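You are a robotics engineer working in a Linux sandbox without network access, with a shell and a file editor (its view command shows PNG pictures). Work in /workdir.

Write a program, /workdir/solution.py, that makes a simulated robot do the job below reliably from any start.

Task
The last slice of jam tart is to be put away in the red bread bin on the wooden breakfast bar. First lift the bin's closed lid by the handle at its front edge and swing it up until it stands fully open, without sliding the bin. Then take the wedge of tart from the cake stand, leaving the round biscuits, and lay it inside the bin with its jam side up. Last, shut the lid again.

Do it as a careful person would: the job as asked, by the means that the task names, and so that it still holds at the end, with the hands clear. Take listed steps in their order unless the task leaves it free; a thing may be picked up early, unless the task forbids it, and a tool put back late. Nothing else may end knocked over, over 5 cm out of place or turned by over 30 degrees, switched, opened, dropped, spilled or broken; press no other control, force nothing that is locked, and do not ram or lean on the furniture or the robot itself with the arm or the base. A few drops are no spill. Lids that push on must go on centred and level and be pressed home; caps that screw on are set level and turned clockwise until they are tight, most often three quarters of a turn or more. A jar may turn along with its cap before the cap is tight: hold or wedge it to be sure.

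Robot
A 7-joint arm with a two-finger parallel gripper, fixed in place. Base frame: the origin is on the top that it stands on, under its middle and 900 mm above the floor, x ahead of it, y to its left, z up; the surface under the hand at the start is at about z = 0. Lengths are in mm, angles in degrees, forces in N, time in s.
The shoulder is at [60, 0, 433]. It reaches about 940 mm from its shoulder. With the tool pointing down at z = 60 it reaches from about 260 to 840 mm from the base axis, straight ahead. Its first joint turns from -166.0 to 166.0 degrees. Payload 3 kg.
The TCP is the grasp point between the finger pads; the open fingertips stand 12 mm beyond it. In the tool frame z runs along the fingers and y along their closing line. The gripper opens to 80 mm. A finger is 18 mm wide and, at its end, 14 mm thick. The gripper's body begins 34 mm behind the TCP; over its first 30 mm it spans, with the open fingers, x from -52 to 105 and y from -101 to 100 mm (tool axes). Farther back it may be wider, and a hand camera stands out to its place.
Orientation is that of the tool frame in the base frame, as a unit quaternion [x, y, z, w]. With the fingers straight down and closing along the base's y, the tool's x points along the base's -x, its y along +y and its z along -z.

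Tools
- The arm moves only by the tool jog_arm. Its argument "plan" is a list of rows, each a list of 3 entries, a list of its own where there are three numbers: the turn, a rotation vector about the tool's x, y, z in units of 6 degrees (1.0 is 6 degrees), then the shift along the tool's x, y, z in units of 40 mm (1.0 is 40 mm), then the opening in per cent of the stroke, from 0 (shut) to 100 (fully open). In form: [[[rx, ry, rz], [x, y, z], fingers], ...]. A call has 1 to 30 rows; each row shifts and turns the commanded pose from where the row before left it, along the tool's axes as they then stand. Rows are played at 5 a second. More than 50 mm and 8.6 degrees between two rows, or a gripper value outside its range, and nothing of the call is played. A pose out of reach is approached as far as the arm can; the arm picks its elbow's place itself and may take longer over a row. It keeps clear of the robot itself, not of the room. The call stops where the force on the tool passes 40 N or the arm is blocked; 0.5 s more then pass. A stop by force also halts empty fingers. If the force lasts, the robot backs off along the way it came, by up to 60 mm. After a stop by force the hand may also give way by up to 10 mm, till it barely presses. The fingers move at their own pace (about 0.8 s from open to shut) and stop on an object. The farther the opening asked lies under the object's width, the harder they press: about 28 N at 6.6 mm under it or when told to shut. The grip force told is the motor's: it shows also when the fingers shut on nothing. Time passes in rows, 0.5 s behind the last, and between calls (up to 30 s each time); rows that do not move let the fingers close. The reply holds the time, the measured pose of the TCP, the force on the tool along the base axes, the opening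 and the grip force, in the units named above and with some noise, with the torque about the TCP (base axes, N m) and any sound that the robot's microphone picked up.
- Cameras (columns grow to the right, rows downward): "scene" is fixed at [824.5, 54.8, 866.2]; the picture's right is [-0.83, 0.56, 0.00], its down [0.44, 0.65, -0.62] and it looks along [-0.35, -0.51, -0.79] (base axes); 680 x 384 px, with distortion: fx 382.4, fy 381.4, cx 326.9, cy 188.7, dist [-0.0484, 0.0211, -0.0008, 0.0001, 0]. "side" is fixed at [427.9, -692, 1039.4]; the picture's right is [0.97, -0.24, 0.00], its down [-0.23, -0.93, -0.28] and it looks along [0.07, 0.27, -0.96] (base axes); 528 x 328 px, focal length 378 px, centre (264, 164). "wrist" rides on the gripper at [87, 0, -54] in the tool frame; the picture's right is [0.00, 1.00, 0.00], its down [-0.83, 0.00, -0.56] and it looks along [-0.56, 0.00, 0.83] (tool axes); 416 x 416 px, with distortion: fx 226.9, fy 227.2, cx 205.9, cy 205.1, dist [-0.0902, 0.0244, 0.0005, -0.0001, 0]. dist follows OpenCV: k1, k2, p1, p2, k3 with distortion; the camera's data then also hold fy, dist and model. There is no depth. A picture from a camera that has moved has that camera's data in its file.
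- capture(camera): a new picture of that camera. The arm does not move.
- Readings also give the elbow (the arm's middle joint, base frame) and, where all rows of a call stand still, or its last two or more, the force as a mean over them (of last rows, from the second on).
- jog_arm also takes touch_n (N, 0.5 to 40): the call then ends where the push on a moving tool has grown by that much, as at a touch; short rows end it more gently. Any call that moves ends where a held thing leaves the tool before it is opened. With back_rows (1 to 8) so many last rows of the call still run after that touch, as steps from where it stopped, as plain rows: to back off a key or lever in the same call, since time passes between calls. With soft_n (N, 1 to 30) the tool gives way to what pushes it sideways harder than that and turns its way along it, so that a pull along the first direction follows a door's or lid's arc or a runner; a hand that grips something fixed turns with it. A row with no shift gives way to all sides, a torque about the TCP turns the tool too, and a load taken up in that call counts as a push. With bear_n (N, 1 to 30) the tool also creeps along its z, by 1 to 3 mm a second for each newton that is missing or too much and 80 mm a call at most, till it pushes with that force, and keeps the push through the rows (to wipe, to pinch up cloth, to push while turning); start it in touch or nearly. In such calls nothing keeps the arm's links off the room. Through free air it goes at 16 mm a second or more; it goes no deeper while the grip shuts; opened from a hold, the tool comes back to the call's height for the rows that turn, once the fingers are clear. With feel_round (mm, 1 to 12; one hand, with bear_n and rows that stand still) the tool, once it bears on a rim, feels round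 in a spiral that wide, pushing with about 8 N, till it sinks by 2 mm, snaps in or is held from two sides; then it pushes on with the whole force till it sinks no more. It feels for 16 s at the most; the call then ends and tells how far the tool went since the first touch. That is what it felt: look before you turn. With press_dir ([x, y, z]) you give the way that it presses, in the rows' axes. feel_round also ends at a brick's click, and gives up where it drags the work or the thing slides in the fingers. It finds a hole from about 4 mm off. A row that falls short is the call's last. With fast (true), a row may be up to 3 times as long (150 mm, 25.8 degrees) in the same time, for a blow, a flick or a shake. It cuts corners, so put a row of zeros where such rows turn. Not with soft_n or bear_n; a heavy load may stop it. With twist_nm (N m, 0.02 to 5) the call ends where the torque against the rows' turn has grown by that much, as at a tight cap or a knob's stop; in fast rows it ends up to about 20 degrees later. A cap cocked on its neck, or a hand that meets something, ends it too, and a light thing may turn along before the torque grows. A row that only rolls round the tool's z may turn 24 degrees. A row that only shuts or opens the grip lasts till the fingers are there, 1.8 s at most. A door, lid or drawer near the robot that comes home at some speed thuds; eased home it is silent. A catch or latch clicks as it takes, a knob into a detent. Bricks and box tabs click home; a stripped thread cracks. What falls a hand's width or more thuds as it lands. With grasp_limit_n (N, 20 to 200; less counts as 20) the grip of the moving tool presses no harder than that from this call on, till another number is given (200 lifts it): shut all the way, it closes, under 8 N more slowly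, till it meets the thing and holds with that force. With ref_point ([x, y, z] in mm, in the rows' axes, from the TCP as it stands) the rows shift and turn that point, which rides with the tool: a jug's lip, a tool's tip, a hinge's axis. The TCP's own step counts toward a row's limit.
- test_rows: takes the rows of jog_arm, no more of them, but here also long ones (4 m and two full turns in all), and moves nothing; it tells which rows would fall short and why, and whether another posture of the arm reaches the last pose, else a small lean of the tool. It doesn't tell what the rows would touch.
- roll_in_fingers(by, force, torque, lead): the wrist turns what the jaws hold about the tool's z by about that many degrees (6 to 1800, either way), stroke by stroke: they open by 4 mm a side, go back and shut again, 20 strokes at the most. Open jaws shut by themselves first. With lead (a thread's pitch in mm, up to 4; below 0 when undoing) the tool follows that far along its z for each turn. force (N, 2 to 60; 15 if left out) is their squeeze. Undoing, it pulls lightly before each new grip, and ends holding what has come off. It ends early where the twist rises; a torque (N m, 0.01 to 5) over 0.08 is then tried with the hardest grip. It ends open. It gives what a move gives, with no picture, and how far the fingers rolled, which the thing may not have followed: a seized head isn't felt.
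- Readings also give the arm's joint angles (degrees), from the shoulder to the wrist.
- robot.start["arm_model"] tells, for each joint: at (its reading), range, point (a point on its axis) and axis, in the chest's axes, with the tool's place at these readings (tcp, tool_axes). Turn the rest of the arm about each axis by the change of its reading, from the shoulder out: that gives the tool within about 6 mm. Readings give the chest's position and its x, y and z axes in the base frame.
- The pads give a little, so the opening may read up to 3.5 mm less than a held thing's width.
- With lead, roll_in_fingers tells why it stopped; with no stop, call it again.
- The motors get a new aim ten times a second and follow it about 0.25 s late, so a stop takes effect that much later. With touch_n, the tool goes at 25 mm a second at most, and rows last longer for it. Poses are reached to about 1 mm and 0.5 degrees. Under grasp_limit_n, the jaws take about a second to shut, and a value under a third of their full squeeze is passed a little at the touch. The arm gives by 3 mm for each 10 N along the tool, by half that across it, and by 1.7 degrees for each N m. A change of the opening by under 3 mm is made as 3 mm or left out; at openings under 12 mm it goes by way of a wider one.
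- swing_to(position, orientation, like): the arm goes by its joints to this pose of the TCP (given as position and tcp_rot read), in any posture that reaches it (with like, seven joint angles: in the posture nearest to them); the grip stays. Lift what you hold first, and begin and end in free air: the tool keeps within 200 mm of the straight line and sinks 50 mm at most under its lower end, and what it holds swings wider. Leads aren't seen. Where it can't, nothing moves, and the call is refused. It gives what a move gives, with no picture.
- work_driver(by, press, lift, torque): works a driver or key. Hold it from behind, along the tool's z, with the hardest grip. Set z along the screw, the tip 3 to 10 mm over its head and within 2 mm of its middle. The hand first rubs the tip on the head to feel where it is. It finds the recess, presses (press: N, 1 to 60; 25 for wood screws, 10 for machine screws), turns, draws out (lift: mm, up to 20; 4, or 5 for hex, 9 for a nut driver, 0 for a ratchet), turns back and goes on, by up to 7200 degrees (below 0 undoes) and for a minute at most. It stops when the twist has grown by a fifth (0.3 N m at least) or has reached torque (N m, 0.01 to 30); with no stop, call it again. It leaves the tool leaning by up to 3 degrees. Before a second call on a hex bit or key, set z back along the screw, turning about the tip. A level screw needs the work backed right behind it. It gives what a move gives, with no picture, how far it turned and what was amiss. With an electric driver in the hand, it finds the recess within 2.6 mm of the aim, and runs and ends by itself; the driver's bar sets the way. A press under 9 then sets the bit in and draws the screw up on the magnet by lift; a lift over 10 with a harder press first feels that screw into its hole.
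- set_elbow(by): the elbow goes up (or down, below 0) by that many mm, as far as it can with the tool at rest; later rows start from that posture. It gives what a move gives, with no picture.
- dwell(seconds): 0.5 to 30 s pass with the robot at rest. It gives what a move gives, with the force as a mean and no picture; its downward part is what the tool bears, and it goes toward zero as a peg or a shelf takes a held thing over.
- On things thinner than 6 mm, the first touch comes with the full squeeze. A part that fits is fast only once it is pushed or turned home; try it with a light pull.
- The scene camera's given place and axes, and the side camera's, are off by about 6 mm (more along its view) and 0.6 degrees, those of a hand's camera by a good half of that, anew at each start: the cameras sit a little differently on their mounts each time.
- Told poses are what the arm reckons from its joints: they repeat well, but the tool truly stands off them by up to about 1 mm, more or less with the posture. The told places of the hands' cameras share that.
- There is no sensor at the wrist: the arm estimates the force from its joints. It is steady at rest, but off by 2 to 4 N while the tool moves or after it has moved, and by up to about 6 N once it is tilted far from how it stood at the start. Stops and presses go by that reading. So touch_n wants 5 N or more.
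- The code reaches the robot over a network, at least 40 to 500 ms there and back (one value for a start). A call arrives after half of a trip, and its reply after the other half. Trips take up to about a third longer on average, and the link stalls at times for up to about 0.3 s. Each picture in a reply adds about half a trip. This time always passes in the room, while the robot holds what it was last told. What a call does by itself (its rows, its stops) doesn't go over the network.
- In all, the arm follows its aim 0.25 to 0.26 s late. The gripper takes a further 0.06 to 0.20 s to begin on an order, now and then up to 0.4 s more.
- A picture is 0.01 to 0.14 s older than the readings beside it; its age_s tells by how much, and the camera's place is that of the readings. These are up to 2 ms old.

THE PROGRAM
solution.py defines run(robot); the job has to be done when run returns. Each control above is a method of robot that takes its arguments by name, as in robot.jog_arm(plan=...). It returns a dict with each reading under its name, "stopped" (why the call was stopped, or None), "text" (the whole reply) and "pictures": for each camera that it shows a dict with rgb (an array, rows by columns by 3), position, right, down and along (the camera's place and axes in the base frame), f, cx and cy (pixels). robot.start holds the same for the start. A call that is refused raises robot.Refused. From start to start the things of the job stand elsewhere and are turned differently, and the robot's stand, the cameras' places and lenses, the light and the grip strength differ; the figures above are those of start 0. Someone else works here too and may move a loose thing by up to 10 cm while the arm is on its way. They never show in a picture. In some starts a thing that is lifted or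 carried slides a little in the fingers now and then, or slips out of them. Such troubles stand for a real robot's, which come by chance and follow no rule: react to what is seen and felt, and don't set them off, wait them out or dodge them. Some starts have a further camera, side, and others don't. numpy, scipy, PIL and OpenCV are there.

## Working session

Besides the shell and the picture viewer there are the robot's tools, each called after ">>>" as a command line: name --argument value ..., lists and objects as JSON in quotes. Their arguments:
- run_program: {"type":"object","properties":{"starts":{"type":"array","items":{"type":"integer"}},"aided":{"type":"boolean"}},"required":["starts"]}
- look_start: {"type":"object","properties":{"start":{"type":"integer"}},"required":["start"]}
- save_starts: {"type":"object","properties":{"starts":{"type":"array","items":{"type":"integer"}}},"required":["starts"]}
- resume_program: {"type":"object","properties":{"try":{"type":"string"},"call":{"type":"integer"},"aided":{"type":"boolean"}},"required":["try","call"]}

Start 0 reads:
clock: 0.0
position: [383.5, -205.6, 434.2]
tcp_rot: [0.0, 1.0, -0.001, 0.0]
ft_force: [0.0, 0.0, 0.0]
moment: [0.0, 0.0, 0.0]
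finger_gap: 79.9
finger_force: 0.1
joint angles: [-27.8, -29.3, -4.3, 147.3, -2.4, 61.9, -30.4]
elbow: [-15.9, 33.0, 749.1]
chest position: [-0.0, -0.1, 432.9]
chest axes: [[1.0, 0.0001, 0.0], [-0.0001, 1.0, 0.0], [0.0, 0.0, 1.0]]
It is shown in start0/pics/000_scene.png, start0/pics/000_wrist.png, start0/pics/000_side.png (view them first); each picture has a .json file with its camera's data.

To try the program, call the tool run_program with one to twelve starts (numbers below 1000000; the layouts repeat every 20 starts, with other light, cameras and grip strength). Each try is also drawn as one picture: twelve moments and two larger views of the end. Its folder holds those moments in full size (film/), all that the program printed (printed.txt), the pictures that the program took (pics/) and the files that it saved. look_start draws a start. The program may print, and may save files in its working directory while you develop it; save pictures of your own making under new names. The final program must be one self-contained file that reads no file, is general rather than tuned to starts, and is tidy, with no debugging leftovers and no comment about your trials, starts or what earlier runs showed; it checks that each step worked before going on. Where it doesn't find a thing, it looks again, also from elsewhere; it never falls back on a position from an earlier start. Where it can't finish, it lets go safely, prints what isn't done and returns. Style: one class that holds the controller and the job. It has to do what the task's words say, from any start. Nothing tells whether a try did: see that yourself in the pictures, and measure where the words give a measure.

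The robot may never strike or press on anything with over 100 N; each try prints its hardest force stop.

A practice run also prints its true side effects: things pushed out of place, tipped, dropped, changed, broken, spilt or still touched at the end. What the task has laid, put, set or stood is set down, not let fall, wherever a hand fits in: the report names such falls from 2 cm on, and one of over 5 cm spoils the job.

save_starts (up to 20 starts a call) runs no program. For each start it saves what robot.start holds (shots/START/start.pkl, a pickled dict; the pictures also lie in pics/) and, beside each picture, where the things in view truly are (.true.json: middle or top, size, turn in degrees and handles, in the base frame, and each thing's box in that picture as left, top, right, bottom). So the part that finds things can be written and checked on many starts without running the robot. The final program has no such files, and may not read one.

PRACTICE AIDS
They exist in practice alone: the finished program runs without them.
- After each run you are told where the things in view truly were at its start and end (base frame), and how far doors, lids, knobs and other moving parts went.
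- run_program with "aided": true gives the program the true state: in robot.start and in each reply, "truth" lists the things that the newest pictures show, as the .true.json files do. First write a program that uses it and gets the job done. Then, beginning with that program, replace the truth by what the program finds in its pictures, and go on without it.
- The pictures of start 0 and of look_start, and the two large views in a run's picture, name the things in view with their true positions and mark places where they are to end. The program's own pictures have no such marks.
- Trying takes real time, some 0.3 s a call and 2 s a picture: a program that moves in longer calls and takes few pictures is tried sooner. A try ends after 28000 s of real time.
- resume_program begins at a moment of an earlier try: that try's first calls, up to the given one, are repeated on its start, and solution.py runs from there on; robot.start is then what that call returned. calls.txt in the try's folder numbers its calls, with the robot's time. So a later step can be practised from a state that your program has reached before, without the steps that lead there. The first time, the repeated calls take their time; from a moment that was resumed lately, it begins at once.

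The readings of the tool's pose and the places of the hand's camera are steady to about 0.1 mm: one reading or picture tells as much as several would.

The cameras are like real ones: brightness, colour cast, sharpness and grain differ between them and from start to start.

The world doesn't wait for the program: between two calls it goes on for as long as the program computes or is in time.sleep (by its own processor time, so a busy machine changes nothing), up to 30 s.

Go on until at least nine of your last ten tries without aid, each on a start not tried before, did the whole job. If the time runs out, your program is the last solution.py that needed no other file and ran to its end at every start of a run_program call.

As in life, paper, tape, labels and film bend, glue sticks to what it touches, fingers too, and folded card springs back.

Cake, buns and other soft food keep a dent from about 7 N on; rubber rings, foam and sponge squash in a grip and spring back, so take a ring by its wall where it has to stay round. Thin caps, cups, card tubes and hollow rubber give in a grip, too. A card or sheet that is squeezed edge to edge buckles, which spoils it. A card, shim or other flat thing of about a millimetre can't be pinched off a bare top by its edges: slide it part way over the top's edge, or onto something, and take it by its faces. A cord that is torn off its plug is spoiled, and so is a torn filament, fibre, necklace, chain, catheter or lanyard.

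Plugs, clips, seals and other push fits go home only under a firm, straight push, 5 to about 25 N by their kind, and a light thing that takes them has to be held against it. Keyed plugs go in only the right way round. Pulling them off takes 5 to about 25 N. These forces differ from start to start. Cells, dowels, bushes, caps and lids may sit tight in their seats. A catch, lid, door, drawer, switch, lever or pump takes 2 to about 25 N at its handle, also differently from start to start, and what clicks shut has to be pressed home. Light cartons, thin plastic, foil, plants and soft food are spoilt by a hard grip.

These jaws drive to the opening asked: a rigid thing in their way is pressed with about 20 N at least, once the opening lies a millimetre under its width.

```bash
cd /workdir && ls -laR . | head -50 && cat start0/pics/*.json; nproc; python3 -c "import cv2, numpy, scipy; print(cv2.__version__, numpy.__version__, scipy.__version__)"
```

```text
.:
total 16
drwxr-xr-x  4 agent agent 4096 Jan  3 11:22 .
drwxr-xr-x 22 root  root  4096 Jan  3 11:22 ..
drwxr-xr-x  2 agent agent 4096 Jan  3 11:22 pics
drwxr-xr-x  3 agent agent 4096 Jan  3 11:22 start0

./pics:
total 8
drwxr-xr-x 2 agent agent 4096 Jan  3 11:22 .
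drwxr-xr-x 4 agent agent 4096 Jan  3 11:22 ..

./start0:
total 12
drwxr-xr-x 3 agent agent 4096 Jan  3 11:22 .
drwxr-xr-x 4 agent agent 4096 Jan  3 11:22 ..
drwxr-xr-x 2 agent agent 4096 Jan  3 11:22 pics

./start0/pics:
total 932
drwxr-xr-x 2 agent agent   4096 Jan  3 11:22 .
drwxr-xr-x 3 agent agent   4096 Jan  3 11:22 ..
-rw-r--r-- 1 agent agent    272 Jan  1  1970 000_scene.json
-rw-r--r-- 1 agent agent 364871 Jan  1  1970 000_scene.png
-rw-r--r-- 1 agent agent    197 Jan  1  1970 000_side.json
-rw-r--r-- 1 agent agent 297057 Jan  1  1970 000_side.png
-rw-r--r-- 1 agent agent    273 Jan  1  1970 000_wrist.json
-rw-r--r-- 1 agent agent 262815 Jan  1  1970 000_wrist.png
{"position": [824.5, 54.8, 866.2], "right": [-0.8272, 0.5619, 0.0], "down": [0.4419, 0.6505, -0.6177], "along": [-0.3471, -0.511, -0.7864], "f": 382.4, "cx": 326.9, "cy": 188.7, "fy": 381.4, "dist": [-0.0484, 0.0211, -0.0008, 0.0001, 0], "model": "radial", "age_s": 0.103}{"position": [427.9, -692.0, 1039.4], "right": [0.9711, -0.2385, 0.0], "down": [-0.2291, -0.9326, -0.2789], "along": [0.0665, 0.2709, -0.9603], "f": 377.8, "cx": 264.0, "cy": 164.0, "age_s": 0.105}{"position": [296.8, -206.5, 486.7], "right": [0.0018, 1.0, -0.0027], "down": [0.8258, 0.0001, 0.5639], "along": [0.5639, -0.0032, -0.8258], "f": 226.9, "cx": 205.9, "cy": 205.1, "fy": 227.2, "dist": [-0.0902, 0.0244, 0.0005, -0.0001, 0], "model": "radial", "age_s": 0.049}2
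4.12.0 2.3.5 1.16.1
```

View /workdir/start0/pics/000_scene.png

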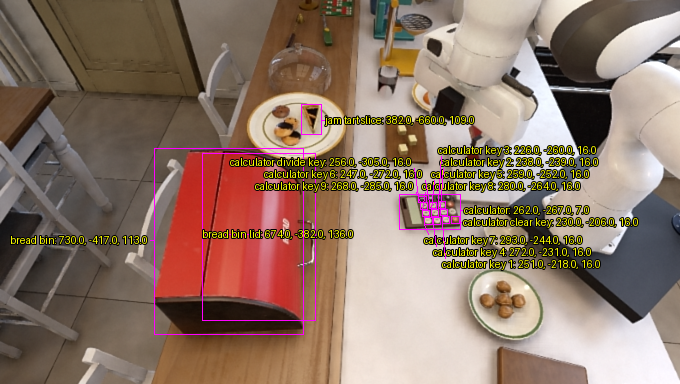

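View /workdir/start0/pics/000_wrist.png

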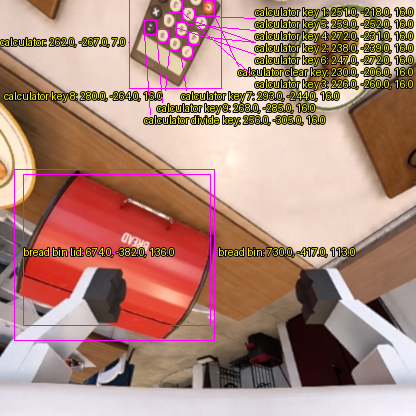

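View /workdir/start0/pics/000_side.png

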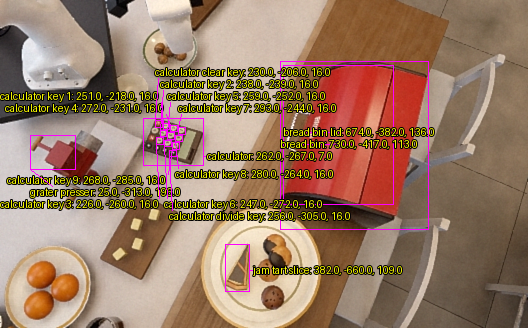

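>>> save_starts --starts '[0,1,2,3,4,5,6,7,8,9,10,11,12,13,14,15,16,17,18,19]'

```text
shots/0: start.pkl, pics/000_scene.true.json, pics/000_wrist.true.json, pics/000_side.true.json
shots/1: start.pkl, pics/000_scene.true.json, pics/000_wrist.true.json, pics/000_side.true.json
shots/2: start.pkl, pics/000_scene.true.json, pics/000_wrist.true.json, pics/000_side.true.json
shots/3: start.pkl, pics/000_scene.true.json, pics/000_wrist.true.json, pics/000_side.true.json
shots/4: start.pkl, pics/000_scene.true.json, pics/000_wrist.true.json, pics/000_side.true.json
shots/5: start.pkl, pics/000_scene.true.json, pics/000_wrist.true.json, pics/000_side.true.json
shots/6: start.pkl, pics/000_scene.true.json, pics/000_wrist.true.json, pics/000_side.true.json
shots/7: start.pkl, pics/000_scene.true.json, pics/000_wrist.true.json, pics/000_side.true.json
shots/8: start.pkl, pics/000_scene.true.json, pics/000_wrist.true.json, pics/000_side.true.json
shots/9: start.pkl, pics/000_scene.true.json, pics/000_wrist.true.json, pics/000_side.true.json
shots/10: start.pkl, pics/000_scene.true.json, pics/000_wrist.true.json, pics/000_side.true.json
shots/11: start.pkl, pics/000_scene.true.json, pics/000_wrist.true.json, pics/000_side.true.json
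shots/12: start.pkl, pics/000_scene.true.json, pics/000_wrist.true.json, pics/000_side.true.json
shots/13: start.pkl, pics/000_scene.true.json, pics/000_wrist.true.json, pics/000_side.true.json
shots/14: start.pkl, pics/000_scene.true.json, pics/000_wrist.true.json, pics/000_side.true.json
shots/15: start.pkl, pics/000_scene.true.json, pics/000_wrist.true.json, pics/000_side.true.json
shots/16: start.pkl, pics/000_scene.true.json, pics/000_wrist.true.json, pics/000_side.true.json
shots/17: start.pkl, pics/000_scene.true.json, pics/000_wrist.true.json, pics/000_side.true.json
shots/18: start.pkl, pics/000_scene.true.json, pics/000_wrist.true.json, pics/000_side.true.json
shots/19: start.pkl, pics/000_scene.true.json, pics/000_wrist.true.json
```

```bash
cd /workdir && ls -R shots/0; cat shots/0/pics/000_scene.true.json; echo; python3 -c "
import pickle
d=pickle.load(open('shots/0/start.pkl','rb'))
for k,v in d.items():
    if k=='pictures':
        for c,p in v.items():
            print(c,{a:(b.shape if a=='rgb' else b) for a,b in p.items()})
    else: print(k,':',v)
"
```

```text
shots/0:
pics
start.pkl

shots/0/pics:
000_scene.json
000_scene.png
000_scene.true.json
000_side.json
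000_side.png
000_side.true.json
000_wrist.json
000_wrist.png
000_wrist.true.json
{"time_s": 0.0, "things": [{"name": "bread bin lid", "centre": [674.0, -382.0, 136.0], "handles": [[597.0, -335.0, 73.0]], "moves": "turns", "axis": [0.53, 0.85, 0.0], "pivot": [768.0, -441.0, 30.0], "now": -0.0, "shut_open": [0.0, 78.0], "box": [202, 153, 315, 320]}, {"name": "jam tart slice", "centre": [382.0, -660.0, 109.0], "size": [108.0, 57.0, 17.0], "yaw": -117.0, "tilt": 0, "foot_top_z": [100.0, 117.0], "box": [301, 104, 321, 134]}, {"name": "bread bin", "centre": [730.0, -417.0, 113.0], "size": [380.0, 262.0, 185.0], "yaw": -122.0, "tilt": 0, "foot_top_z": [20.0, 205.0], "box": [154, 148, 303, 334]}, {"name": "calculator key 7", "centre": [293.0, -244.0, 16.0], "handles": [[293.0, -244.0, 19.0]], "moves": "slides", "axis": [0.0, 0.0, -1.0], "now": -0.0, "shut_open": [0.0, 3.0], "box": [424, 217, 432, 224]}, {"name": "calculator key 4", "centre": [272.0, -231.0, 16.0], "handles": [[272.0, -231.0, 19.0]], "moves": "slides", "axis": [0.0, 0.0, -1.0], "now": -0.0, "shut_open": [0.0, 3.0], "box": [433, 217, 440, 224]}, {"name": "calculator key 8", "centre": [280.0, -264.0, 16.0], "handles": [[280.0, -264.0, 19.0]], "moves": "slides", "axis": [0.0, 0.0, -1.0], "now": -0.0, "shut_open": [0.0, 3.0], "box": [422, 210, 429, 216]}, {"name": "calculator key 5", "centre": [259.0, -252.0, 16.0], "handles": [[259.0, -252.0, 19.0]], "moves": "slides", "axis": [0.0, 0.0, -1.0], "now": -0.0, "shut_open": [0.0, 3.0], "box": [431, 209, 438, 216]}, {"name": "calculator key 1", "centre": [251.0, -218.0, 16.0], "handles": [[251.0, -218.0, 19.0]], "moves": "slides", "axis": [0.0, 0.0, -1.0], "now": -0.0, "shut_open": [0.0, 3.0], "box": [442, 216, 449, 223]}, {"name": "calculator key 9", "centre": [268.0, -285.0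, 16.0], "handles": [[268.0, -285.0, 19.0]], "moves": "slides", "axis": [0.0, 0.0, -1.0], "now": -0.0, "shut_open": [0.0, 3.0], "box": [420, 202, 427, 209]}, {"name": "calculator key 2", "centre": [238.0, -239.0, 16.0], "handles": [[238.0, -239.0, 19.0]], "moves": "slides", "axis": [0.0, 0.0, -1.0], "now": -0.0, "shut_open": [0.0, 3.0], "box": [440, 209, 447, 215]}, {"name": "grater presser", "centre": [25.0, -313.0, 196.0], "handles": [[-20.0, -277.0, 203.0]], "moves": "turns", "axis": [0.63, 0.78, 0.0], "pivot": [49.0, -333.0, 203.0], "now": -0.0, "shut_open": [0.0, 120.0]}, {"name": "calculator key 6", "centre": [247.0, -272.0, 16.0], "handles": [[247.0, -272.0, 19.0]], "moves": "slides", "axis": [0.0, 0.0, -1.0], "now": -0.0, "shut_open": [0.0, 3.0], "box": [429, 202, 436, 208]}, {"name": "calculator clear key", "centre": [230.0, -206.0, 16.0], "handles": [[230.0, -206.0, 19.0]], "moves": "slides", "axis": [0.0, 0.0, -1.0], "now": -0.0, "shut_open": [0.0, 3.0], "box": [451, 216, 459, 223]}, {"name": "calculator divide key", "centre": [256.0, -305.0, 16.0], "handles": [[256.0, -305.0, 19.0]], "moves": "slides", "axis": [0.0, 0.0, -1.0], "now": -0.0, "shut_open": [0.0, 3.0], "box": [418, 196, 426, 202]}, {"name": "calculator", "centre": [262.0, -267.0, 7.0], "size": [104.0, 150.0, 14.0], "yaw": -121.0, "tilt": 0, "foot_top_z": [0.0, 14.0], "box": [399, 194, 460, 229]}, {"name": "calculator key 3", "centre": [226.0, -260.0, 16.0], "handles": [[226.0, -260.0, 19.0]], "moves": "slides", "axis": [0.0, 0.0, -1.0], "now": -0.0, "shut_open": [0.0, 3.0], "box": [438, 201, 445, 208]}]}
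stopped : None
text : clock: 0.0
position: [383.5, -205.6, 434.2]
tcp_rot: [0.0, 1.0, -0.001, 0.0]
ft_force: [0.0, 0.0, 0.0]
moment: [0.0, 0.0, 0.0]
finger_gap: 79.9
finger_force: 0.1
joint angles: [-27.8, -29.3, -4.3, 147.3, -2.4, 61.9, -30.4]
elbow: [-15.9, 33.0, 749.1]
chest position: [-0.0, -0.1, 432.9]
chest axes: [[1.0, 0.0001, 0.0], [-0.0001, 1.0, 0.0], [0.0, 0.0, 1.0]]
clock : 0.0
position : [383.5, -205.6, 434.2]
tcp_rot : [0.0, 1.0, -0.001, 0.0]
ft_force : [0.0, 0.0, 0.0]
moment : [0.0, 0.0, 0.0]
finger_gap : 79.9
finger_force : 0.1
joint angles : [-27.8, -29.3, -4.3, 147.3, -2.4, 61.9, -30.4]
elbow : [-15.9, 33.0, 749.1]
chest position : [-0.0, -0.1, 432.9]
chest axes : [[1.0, 0.0001, 0.0], [-0.0001, 1.0, 0.0], [0.0, 0.0, 1.0]]
scene {'position': array([824.5,  54.8, 866.2]), 'right': array([-0.8272,  0.5619,  0.    ]), 'down': array([ 0.4419,  0.6505, -0.6177]), 'along': array([-0.3471, -0.511 , -0.7864]), 'f': 382.4, 'cx': 326.9, 'cy': 188.7, 'fy': 381.4, 'dist': array([-0.0484,  0.0211, -0.0008,  0.0001,  0.    ]), 'model': 'radial', 'age_s': 0.103, 'rgb': (384, 680, 3)}
wrist {'position': array([ 296.8, -206.5,  486.7]), 'right': array([ 0.0018,  1.    , -0.0027]), 'down': array([8.258e-01, 1.000e-04, 5.639e-01]), 'along': array([ 0.5639, -0.0032, -0.8258]), 'f': 226.9, 'cx': 205.9, 'cy': 205.1, 'fy': 227.2, 'dist': array([-0.0902,  0.0244,  0.0005, -0.0001,  0.    ]), 'model': 'radial', 'age_s': 0.049, 'rgb': (416, 416, 3)}
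side {'position': array([ 427.9, -692. , 1039.4]), 'right': array([ 0.9711, -0.2385,  0.    ]), 'down': array([-0.2291, -0.9326, -0.2789]), 'along': array([ 0.0665,  0.2709, -0.9603]), 'f': 377.8, 'cx': 264.0, 'cy': 164.0, 'age_s': 0.105, 'rgb': (328, 528, 3)}
arm_model : {'at': [-27.84, -29.34, -4.26, 147.32, -2.39, 61.91, -30.41], 'range': [[-164.0, 164.0], [-99.0, 99.0], [-164.0, 164.0], [6.0, 174.0], [-164.0, 164.0], [-33.0, 179.0], [-209.0, 119.0]], 'point': [[60.0, 0.0, 0.0], [60.0, 0.0, 0.0], [-76.9, 72.3, 275.5], [-16.4, 33.4, 315.8], [307.5, -160.9, 208.1], [307.5, -160.9, 208.1], [383.5, -205.6, 101.2]], 'axis': [[0.0, 0.0, 1.0], [0.4671, 0.8842, 0.0], [-0.4333, 0.2289, 0.8717], [0.523, 0.8515, 0.0364], [0.761, -0.4473, -0.4699], [0.5066, 0.8622, -0.0004], [0.0007, -0.0009, -1.0]], 'slides': [False, False, False, False, False, False, False], 'tcp': [383.6, -205.7, 1.2], 'tool_axes': [[-1.0, 0.0005, -0.0007], [0.0005, 1.0, -0.0009], [0.0007, -0.0009, -1.0]]}
```

```bash
cd /workdir && mkdir -p dev && cat > dev/summ.py <<'E'
import pickle,json,glob,sys,numpy as np
for s in range(20):
    d=pickle.load(open(f'shots/{s}/start.pkl','rb'))
    T={}
    for f in glob.glob(f'shots/{s}/pics/*.true.json'):
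        for t in json.load(open(f))['things']: T[t['name']]=t
    print(s,'tcp',d['position'],d['tcp_rot'],list(d['pictures']),'scene',d['pictures']['scene']['position'], d['pictures']['scene']['rgb'].shape, d['pictures']['wrist']['rgb'].shape)
    for n in ['bread bin','bread bin lid','jam tart slice']:
        t=T.get(n)
        if t: print('    ',{k:v for k,v in t.items() if k not in('box','moves')})
    print('    others',[n for n in T if not n.startswith(('bread','jam','calculator '))])
E
python3 dev/summ.py
```

```text
0 tcp [383.5, -205.6, 434.2] [0.0, 1.0, -0.001, 0.0] ['scene', 'wrist', 'side'] scene [824.5  54.8 866.2] (384, 680, 3) (416, 416, 3)
     {'name': 'bread bin', 'centre': [730.0, -417.0, 113.0], 'size': [380.0, 262.0, 185.0], 'yaw': -122.0, 'tilt': 0, 'foot_top_z': [20.0, 205.0]}
     {'name': 'bread bin lid', 'centre': [674.0, -382.0, 136.0], 'handles': [[597.0, -335.0, 73.0]], 'axis': [0.53, 0.85, 0.0], 'pivot': [768.0, -441.0, 30.0], 'now': -0.0, 'shut_open': [0.0, 78.0]}
     {'name': 'jam tart slice', 'centre': [382.0, -660.0, 109.0], 'size': [108.0, 57.0, 17.0], 'yaw': -117.0, 'tilt': 0, 'foot_top_z': [100.0, 117.0]}
    others ['grater presser', 'calculator']
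1 tcp [135.2, 353.5, 386.2] [-0.001, 1.0, -0.001, 0.0] ['scene', 'wrist', 'side'] scene [877.7 -89.  979. ] (384, 680, 3) (416, 416, 3)
     {'name': 'bread bin', 'centre': [546.0, 576.0, 113.0], 'size': [380.0, 262.0, 185.0], 'yaw': -46.0, 'tilt': 0, 'foot_top_z': [20.0, 205.0]}
     {'name': 'bread bin lid', 'centre': [499.0, 530.0, 136.0], 'handles': [[434.0, 467.0, 73.0]], 'axis': [-0.7, 0.71, 0.0], 'pivot': [578.0, 607.0, 30.0], 'now': -0.0, 'shut_open': [0.0, 78.0]}
     {'name': 'jam tart slice', 'centre': [854.0, 146.0, 109.0], 'size': [108.0, 57.0, 17.0], 'yaw': -35.0, 'tilt': 0, 'foot_top_z': [100.0, 117.0]}
    others ['nutcracker lever', 'walnut', 'lever nutcracker', 'nut dish']
2 tcp [-50.7, 428.0, 470.0] [0.0, 1.0, 0.0, 0.0] ['scene', 'wrist', 'side'] scene [677.1 498.8 961.6] (384, 680, 3) (416, 416, 3)
     {'name': 'bread bin', 'centre': [85.0, 810.0, 113.0], 'size': [380.0, 262.0, 185.0], 'yaw': 3.0, 'tilt': 0, 'foot_top_z': [20.0, 205.0]}
     {'name': 'bread bin lid', 'centre': [88.0, 744.0, 136.0], 'handles': [[93.0, 653.0, 73.0]], 'axis': [-1.0, -0.05, 0.0], 'pivot': [82.0, 854.0, 30.0], 'now': -0.0, 'shut_open': [0.0, 78.0]}
     {'name': 'jam tart slice', 'centre': [512.0, 713.0, 109.0], 'size': [108.0, 57.0, 17.0], 'yaw': 5.0, 'tilt': 0, 'foot_top_z': [100.0, 117.0]}
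    others ['nutcracker lever']
3 tcp [303.9, 290.2, 401.7] [-0.001, 1.0, 0.0, 0.0] ['scene', 'wrist', 'side'] scene [ 662.6 -257.1  662.3] (384, 680, 3) (416, 416, 3)
     {'name': 'bread bin', 'centre': [409.0, 665.0, 113.0], 'size': [380.0, 262.0, 185.0], 'yaw': -35.0, 'tilt': 0, 'foot_top_z': [20.0, 205.0]}
     {'name': 'bread bin lid', 'centre': [371.0, 611.0, 136.0], 'handles': [[318.0, 537.0, 73.0]], 'axis': [-0.81, 0.58, 0.0], 'pivot': [435.0, 701.0, 30.0], 'now': -0.0, 'shut_open': [0.0, 78.0]}
     {'name': 'jam tart slice', 'centre': [706.0, 292.0, 109.0], 'size': [108.0, 57.0, 17.0], 'yaw': -34.0, 'tilt': 0, 'foot_top_z': [100.0, 117.0]}
    others ['walnut', 'calculator']
4 tcp [461.3, 136.0, 437.3] [0.0, 1.0, 0.0, 0.0] ['scene', 'wrist', 'side'] scene [ 345.8  443.1 1098. ] (384, 680, 3) (416, 416, 3)
     {'name': 'bread bin', 'centre': [463.0, 663.0, 113.0], 'size': [380.0, 262.0, 185.0], 'yaw': -44.0, 'tilt': 0, 'foot_top_z': [20.0, 205.0]}
     {'name': 'bread bin lid', 'centre': [417.0, 615.0, 136.0], 'handles': [[355.0, 550.0, 73.0]], 'axis': [-0.72, 0.69, 0.0], 'pivot': [494.0, 695.0, 30.0], 'now': -0.0, 'shut_open': [0.0, 78.0]}
     {'name': 'jam tart slice', 'centre': [733.0, 279.0, 109.0], 'size': [108.0, 57.0, 17.0], 'yaw': -32.0, 'tilt': 0, 'foot_top_z': [100.0, 117.0]}
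    others ['grater presser', 'grater crank']
5 tcp [466.4, 134.4, 397.3] [-0.002, 1.0, 0.001, 0.001] ['scene', 'wrist', 'side'] scene [-170.6  523.2  897.5] (384, 680, 3) (416, 416, 3)
     {'name': 'bread bin', 'centre': [396.0, 700.0, 113.0], 'size': [380.0, 262.0, 185.0], 'yaw': -47.0, 'tilt': 0, 'foot_top_z': [20.0, 205.0]}
     {'name': 'bread bin lid', 'centre': [348.0, 655.0, 136.0], 'handles': [[282.0, 593.0, 73.0]], 'axis': [-0.68, 0.73, 0.0], 'pivot': [428.0, 730.0, 30.0], 'now': -0.0, 'shut_open': [0.0, 78.0]}
     {'name': 'jam tart slice', 'centre': [710.0, 272.0, 109.0], 'size': [108.0, 57.0, 17.0], 'yaw': -35.0, 'tilt': 0, 'foot_top_z': [100.0, 117.0]}
    others ['grater presser', 'calculator']
6 tcp [453.7, -171.9, 379.5] [-0.001, 1.0, 0.0, 0.0] ['scene', 'wrist', 'side'] scene [-418.3 -395.6  787.7] (384, 680, 3) (416, 416, 3)
     {'name': 'bread bin', 'centre': [342.0, -210.0, 113.0], 'size': [380.0, 262.0, 185.0], 'yaw': -85.0, 'tilt': 0, 'foot_top_z': [20.0, 205.0]}
     {'name': 'bread bin lid', 'centre': [275.0, -216.0, 136.0], 'handles': [[185.0, -223.0, 73.0]], 'axis': [-0.08, 1.0, 0.0], 'pivot': [385.0, -207.0, 30.0], 'now': -0.0, 'shut_open': [0.0, 78.0]}
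     {'name': 'jam tart slice', 'centre': [288.0, -676.0, 109.0], 'size': [108.0, 57.0, 17.0], 'yaw': -73.0, 'tilt': 0, 'foot_top_z': [100.0, 117.0]}
    others []
7 tcp [416.1, 249.4, 375.0] [-0.001, 1.0, 0.0, 0.0] ['scene', 'wrist', 'side'] scene [-296.9  700.5  664.4] (384, 680, 3) (416, 416, 3)
     {'name': 'bread bin', 'centre': [411.0, 724.0, 113.0], 'size': [380.0, 262.0, 185.0], 'yaw': -46.0, 'tilt': 0, 'foot_top_z': [20.0, 205.0]}
     {'name': 'bread bin lid', 'centre': [363.0, 678.0, 136.0], 'handles': [[298.0, 615.0, 73.0]], 'axis': [-0.69, 0.72, 0.0], 'pivot': [443.0, 754.0, 30.0], 'now': -0.0, 'shut_open': [0.0, 78.0]}
     {'name': 'jam tart slice', 'centre': [666.0, 330.0, 109.0], 'size': [108.0, 57.0, 17.0], 'yaw': -34.0, 'tilt': 0, 'foot_top_z': [100.0, 117.0]}
    others ['calculator', 'dipped biscuit']
8 tcp [397.3, 318.7, 380.1] [0.0, 1.0, 0.001, 0.001] ['scene', 'wrist', 'side'] scene [576.9 842.7 946.2] (384, 680, 3) (416, 416, 3)
     {'name': 'bread bin', 'centre': [521.0, 555.0, 113.0], 'size': [380.0, 262.0, 185.0], 'yaw': -53.0, 'tilt': 0, 'foot_top_z': [20.0, 205.0]}
     {'name': 'bread bin lid', 'centre': [468.0, 515.0, 136.0], 'handles': [[395.0, 461.0, 73.0]], 'axis': [-0.6, 0.8, 0.0], 'pivot': [556.0, 581.0, 30.0], 'now': -0.0, 'shut_open': [0.0, 78.0]}
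     {'name': 'jam tart slice', 'centre': [760.0, 150.0, 109.0], 'size': [108.0, 57.0, 17.0], 'yaw': 131.0, 'tilt': 0, 'foot_top_z': [100.0, 117.0]}
    others ['walnut']
9 tcp [444.5, 195.4, 375.7] [0.003, 1.0, 0.002, 0.0] ['scene', 'wrist', 'side'] scene [-300.8  519.4  702.7] (384, 680, 3) (416, 416, 3)
     {'name': 'bread bin', 'centre': [395.0, 673.0, 113.0], 'size': [380.0, 262.0, 185.0], 'yaw': -43.0, 'tilt': 0, 'foot_top_z': [20.0, 205.0]}
     {'name': 'bread bin lid', 'centre': [350.0, 624.0, 136.0], 'handles': [[289.0, 558.0, 73.0]], 'axis': [-0.73, 0.68, 0.0], 'pivot': [425.0, 705.0, 30.0], 'now': -0.0, 'shut_open': [0.0, 78.0]}
     {'name': 'jam tart slice', 'centre': [674.0, 341.0, 109.0], 'size': [108.0, 57.0, 17.0], 'yaw': -33.0, 'tilt': 0, 'foot_top_z': [100.0, 117.0]}
    others ['grater presser', 'calculator']
10 tcp [-111.3, 472.2, 449.4] [0.0, 1.0, 0.0, 0.0] ['scene', 'wrist', 'side'] scene [-366.4  713.4  833.3] (384, 680, 3) (416, 416, 3)
     {'name': 'bread bin', 'centre': [358.0, 761.0, 113.0], 'size': [380.0, 262.0, 185.0], 'yaw': -43.0, 'tilt': 0, 'foot_top_z': [20.0, 205.0]}
     {'name': 'bread bin lid', 'centre': [313.0, 712.0, 136.0], 'handles': [[251.0, 646.0, 73.0]], 'axis': [-0.73, 0.68, 0.0], 'pivot': [388.0, 793.0, 30.0], 'now': -0.0, 'shut_open': [0.0, 78.0]}
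     {'name': 'jam tart slice', 'centre': [632.0, 380.0, 109.0], 'size': [108.0, 57.0, 17.0], 'yaw': -31.0, 'tilt': 0, 'foot_top_z': [100.0, 117.0]}
    others ['nutcracker lever', 'lever nutcracker']
11 tcp [442.8, -77.8, 445.7] [0.001, 1.0, 0.001, 0.001] ['scene', 'wrist', 'side'] scene [ -98.3 -754.4  816.1] (384, 680, 3) (416, 416, 3)
     {'name': 'bread bin', 'centre': [414.0, -134.0, 113.0], 'size': [380.0, 262.0, 185.0], 'yaw': -91.0, 'tilt': 0, 'foot_top_z': [20.0, 205.0]}
     {'name': 'bread bin lid', 'centre': [347.0, -133.0, 136.0], 'handles': [[257.0, -131.0, 73.0]], 'axis': [0.02, 1.0, 0.0], 'pivot': [458.0, -135.0, 30.0], 'now': -0.0, 'shut_open': [0.0, 78.0]}
     {'name': 'jam tart slice', 'centre': [291.0, -569.0, 109.0], 'size': [108.0, 57.0, 17.0], 'yaw': -74.0, 'tilt': 0, 'foot_top_z': [100.0, 117.0]}
    others []
12 tcp [411.8, -360.0, 368.9] [0.0, 1.0, 0.0, 0.0] ['scene', 'wrist', 'side'] scene [656.5 178.3 780.9] (384, 680, 3) (416, 416, 3)
     {'name': 'bread bin', 'centre': [767.0, -476.0, 113.0], 'size': [380.0, 262.0, 185.0], 'yaw': -138.0, 'tilt': 0, 'foot_top_z': [20.0, 205.0]}
     {'name': 'bread bin lid', 'centre': [722.0, -427.0, 136.0], 'handles': [[661.0, -360.0, 73.0]], 'axis': [0.74, 0.67, 0.0], 'pivot': [796.0, -508.0, 30.0], 'now': -0.0, 'shut_open': [0.0, 78.0]}
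     {'name': 'jam tart slice', 'centre': [366.0, -719.0, 109.0], 'size': [108.0, 57.0, 17.0], 'yaw': -126.0, 'tilt': 0, 'foot_top_z': [100.0, 117.0]}
    others ['calculator']
13 tcp [-30.7, -446.7, 448.9] [0.0, 1.0, 0.0, 0.0] ['scene', 'wrist', 'side'] scene [  -9.7 -910.9  895.9] (384, 680, 3) (416, 416, 3)
     {'name': 'bread bin', 'centre': [345.0, -301.0, 113.0], 'size': [380.0, 262.0, 185.0], 'yaw': -95.0, 'tilt': 0, 'foot_top_z': [20.0, 205.0]}
     {'name': 'bread bin lid', 'centre': [278.0, -295.0, 136.0], 'handles': [[188.0, -286.0, 73.0]], 'axis': [0.09, 1.0, 0.0], 'pivot': [388.0, -305.0, 30.0], 'now': -0.0, 'shut_open': [0.0, 78.0]}
     {'name': 'jam tart slice', 'centre': [226.0, -711.0, 109.0], 'size': [108.0, 57.0, 17.0], 'yaw': -78.0, 'tilt': 0, 'foot_top_z': [100.0, 117.0]}
    others ['grater presser', 'grater crank']
14 tcp [473.1, 107.5, 437.0] [-0.001, 1.0, 0.0, 0.0] ['scene', 'wrist', 'side'] scene [ 57.7 491.7 917.7] (384, 680, 3) (416, 416, 3)
     {'name': 'bread bin', 'centre': [531.0, 572.0, 113.0], 'size': [380.0, 262.0, 185.0], 'yaw': -49.0, 'tilt': 0, 'foot_top_z': [20.0, 205.0]}
     {'name': 'bread bin lid', 'centre': [481.0, 529.0, 136.0], 'handles': [[412.0, 470.0, 73.0]], 'axis': [-0.65, 0.76, 0.0], 'pivot': [565.0, 601.0, 30.0], 'now': -0.0, 'shut_open': [0.0, 78.0]}
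     {'name': 'jam tart slice', 'centre': [768.0, 245.0, 109.0], 'size': [108.0, 57.0, 17.0], 'yaw': -30.0, 'tilt': 0, 'foot_top_z': [100.0, 117.0]}
    others ['grater presser', 'grater crank', 'hard cheese piece']
15 tcp [399.4, 88.2, 472.4] [0.001, 1.0, 0.0, 0.0] ['scene', 'wrist', 'side'] scene [-226.6  625.8  805.2] (384, 680, 3) (416, 416, 3)
     {'name': 'bread bin', 'centre': [433.0, 667.0, 113.0], 'size': [380.0, 262.0, 185.0], 'yaw': -46.0, 'tilt': 0, 'foot_top_z': [20.0, 205.0]}
     {'name': 'bread bin lid', 'centre': [385.0, 621.0, 136.0], 'handles': [[320.0, 558.0, 73.0]], 'axis': [-0.69, 0.72, 0.0], 'pivot': [465.0, 697.0, 30.0], 'now': -0.0, 'shut_open': [0.0, 78.0]}
     {'name': 'jam tart slice', 'centre': [681.0, 292.0, 109.0], 'size': [108.0, 57.0, 17.0], 'yaw': -36.0, 'tilt': 0, 'foot_top_z': [100.0, 117.0]}
    others ['grater presser', 'grater crank']
16 tcp [39.0, -533.9, 404.5] [-0.001, 1.0, 0.0, 0.0] ['scene', 'wrist', 'side'] scene [-412.8 -449.3  738.3] (384, 680, 3) (416, 416, 3)
     {'name': 'bread bin', 'centre': [379.0, -355.0, 113.0], 'size': [380.0, 262.0, 185.0], 'yaw': -94.0, 'tilt': 0, 'foot_top_z': [20.0, 205.0]}
     {'name': 'bread bin lid', 'centre': [313.0, -350.0, 136.0], 'handles': [[222.0, -343.0, 73.0]], 'axis': [0.07, 1.0, 0.0], 'pivot': [423.0, -358.0, 30.0], 'now': -0.0, 'shut_open': [0.0, 78.0]}
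     {'name': 'jam tart slice', 'centre': [250.0, -760.0, 109.0], 'size': [108.0, 57.0, 17.0], 'yaw': -80.0, 'tilt': 0, 'foot_top_z': [100.0, 117.0]}
    others ['calculator']
17 tcp [153.0, 490.6, 445.0] [0.0, 1.0, 0.0, 0.0] ['scene', 'wrist', 'side'] scene [991.5 -20.7 737.2] (384, 680, 3) (416, 416, 3)
     {'name': 'bread bin', 'centre': [468.0, 697.0, 113.0], 'size': [380.0, 262.0, 185.0], 'yaw': -41.0, 'tilt': 0, 'foot_top_z': [20.0, 205.0]}
     {'name': 'bread bin lid', 'centre': [424.0, 647.0, 136.0], 'handles': [[364.0, 579.0, 73.0]], 'axis': [-0.75, 0.66, 0.0], 'pivot': [497.0, 730.0, 30.0], 'now': -0.0, 'shut_open': [0.0, 78.0]}
     {'name': 'jam tart slice', 'centre': [754.0, 325.0, 109.0], 'size': [108.0, 57.0, 17.0], 'yaw': -29.0, 'tilt': 0, 'foot_top_z': [100.0, 117.0]}
    others ['nutcracker lever']
18 tcp [-12.7, -461.5, 466.7] [0.0, 1.0, 0.0, 0.0] ['scene', 'wrist', 'side'] scene [-223.3 -994.1  719.6] (384, 680, 3) (416, 416, 3)
     {'name': 'bread bin', 'centre': [307.0, -232.0, 113.0], 'size': [380.0, 262.0, 185.0], 'yaw': -90.0, 'tilt': 0, 'foot_top_z': [20.0, 205.0]}
     {'name': 'bread bin lid', 'centre': [241.0, -231.0, 136.0], 'handles': [[150.0, -231.0, 73.0]], 'axis': [0.0, 1.0, 0.0], 'pivot': [351.0, -232.0, 30.0], 'now': -0.0, 'shut_open': [0.0, 78.0]}
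     {'name': 'jam tart slice', 'centre': [180.0, -712.0, 109.0], 'size': [108.0, 57.0, 17.0], 'yaw': -82.0, 'tilt': 0, 'foot_top_z': [100.0, 117.0]}
    others []
19 tcp [-84.8, -409.0, 425.2] [0.001, 1.0, 0.0, 0.0] ['scene', 'wrist'] scene [ -12.4 -143.5 1367.8] (384, 680, 3) (416, 416, 3)
     {'name': 'bread bin', 'centre': [343.0, -320.0, 113.0], 'size': [380.0, 262.0, 185.0], 'yaw': -86.0, 'tilt': 0, 'foot_top_z': [20.0, 205.0]}
     {'name': 'bread bin lid', 'centre': [277.0, -325.0, 136.0], 'handles': [[187.0, -331.0, 73.0]], 'axis': [-0.07, 1.0, 0.0], 'pivot': [387.0, -316.0, 30.0], 'now': -0.0, 'shut_open': [0.0, 78.0]}
     {'name': 'jam tart slice', 'centre': [259.0, -713.0, 109.0], 'size': [108.0, 57.0, 17.0], 'yaw': -74.0, 'tilt': 0, 'foot_top_z': [100.0, 117.0]}
    others ['grater presser', 'walnut']
```

```bash
cd /workdir && cat > dev/mont.py <<'E'
import pickle,numpy as np,cv2,sys
def mont(ims,cols):
    h=max(i.shape[0] for i in ims);w=max(i.shape[1] for i in ims)
    rows=(len(ims)+cols-1)//cols
    M=np.zeros((rows*h,cols*w,3),np.uint8)
    for k,i in enumerate(ims):
        M[k//cols*h:k//cols*h+i.shape[0],k%cols*w:k%cols*w+i.shape[1]]=i
    return M
if __name__=='__main__':
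  for cam in ['scene','wrist','side']:
    ims=[]
    for s in range(20):
        d=pickle.load(open(f'shots/{s}/start.pkl','rb'))
        if cam in d['pictures']:
            im=d['pictures'][cam]['rgb'][:,:,::-1].copy()
            cv2.putText(im,str(s),(5,25),0,0.9,(0,255,0),2)
            ims.append(im)
    if cam=='wrist':
        cv2.imwrite(f'dev/m_{cam}.png',mont(ims,5))
    else:
        cv2.imwrite(f'dev/m_{cam}0.png',mont(ims[:9],3));cv2.imwrite(f'dev/m_{cam}1.png',mont(ims[9:],3))
E
python3 dev/mont.py
```

```text
(no output)
```

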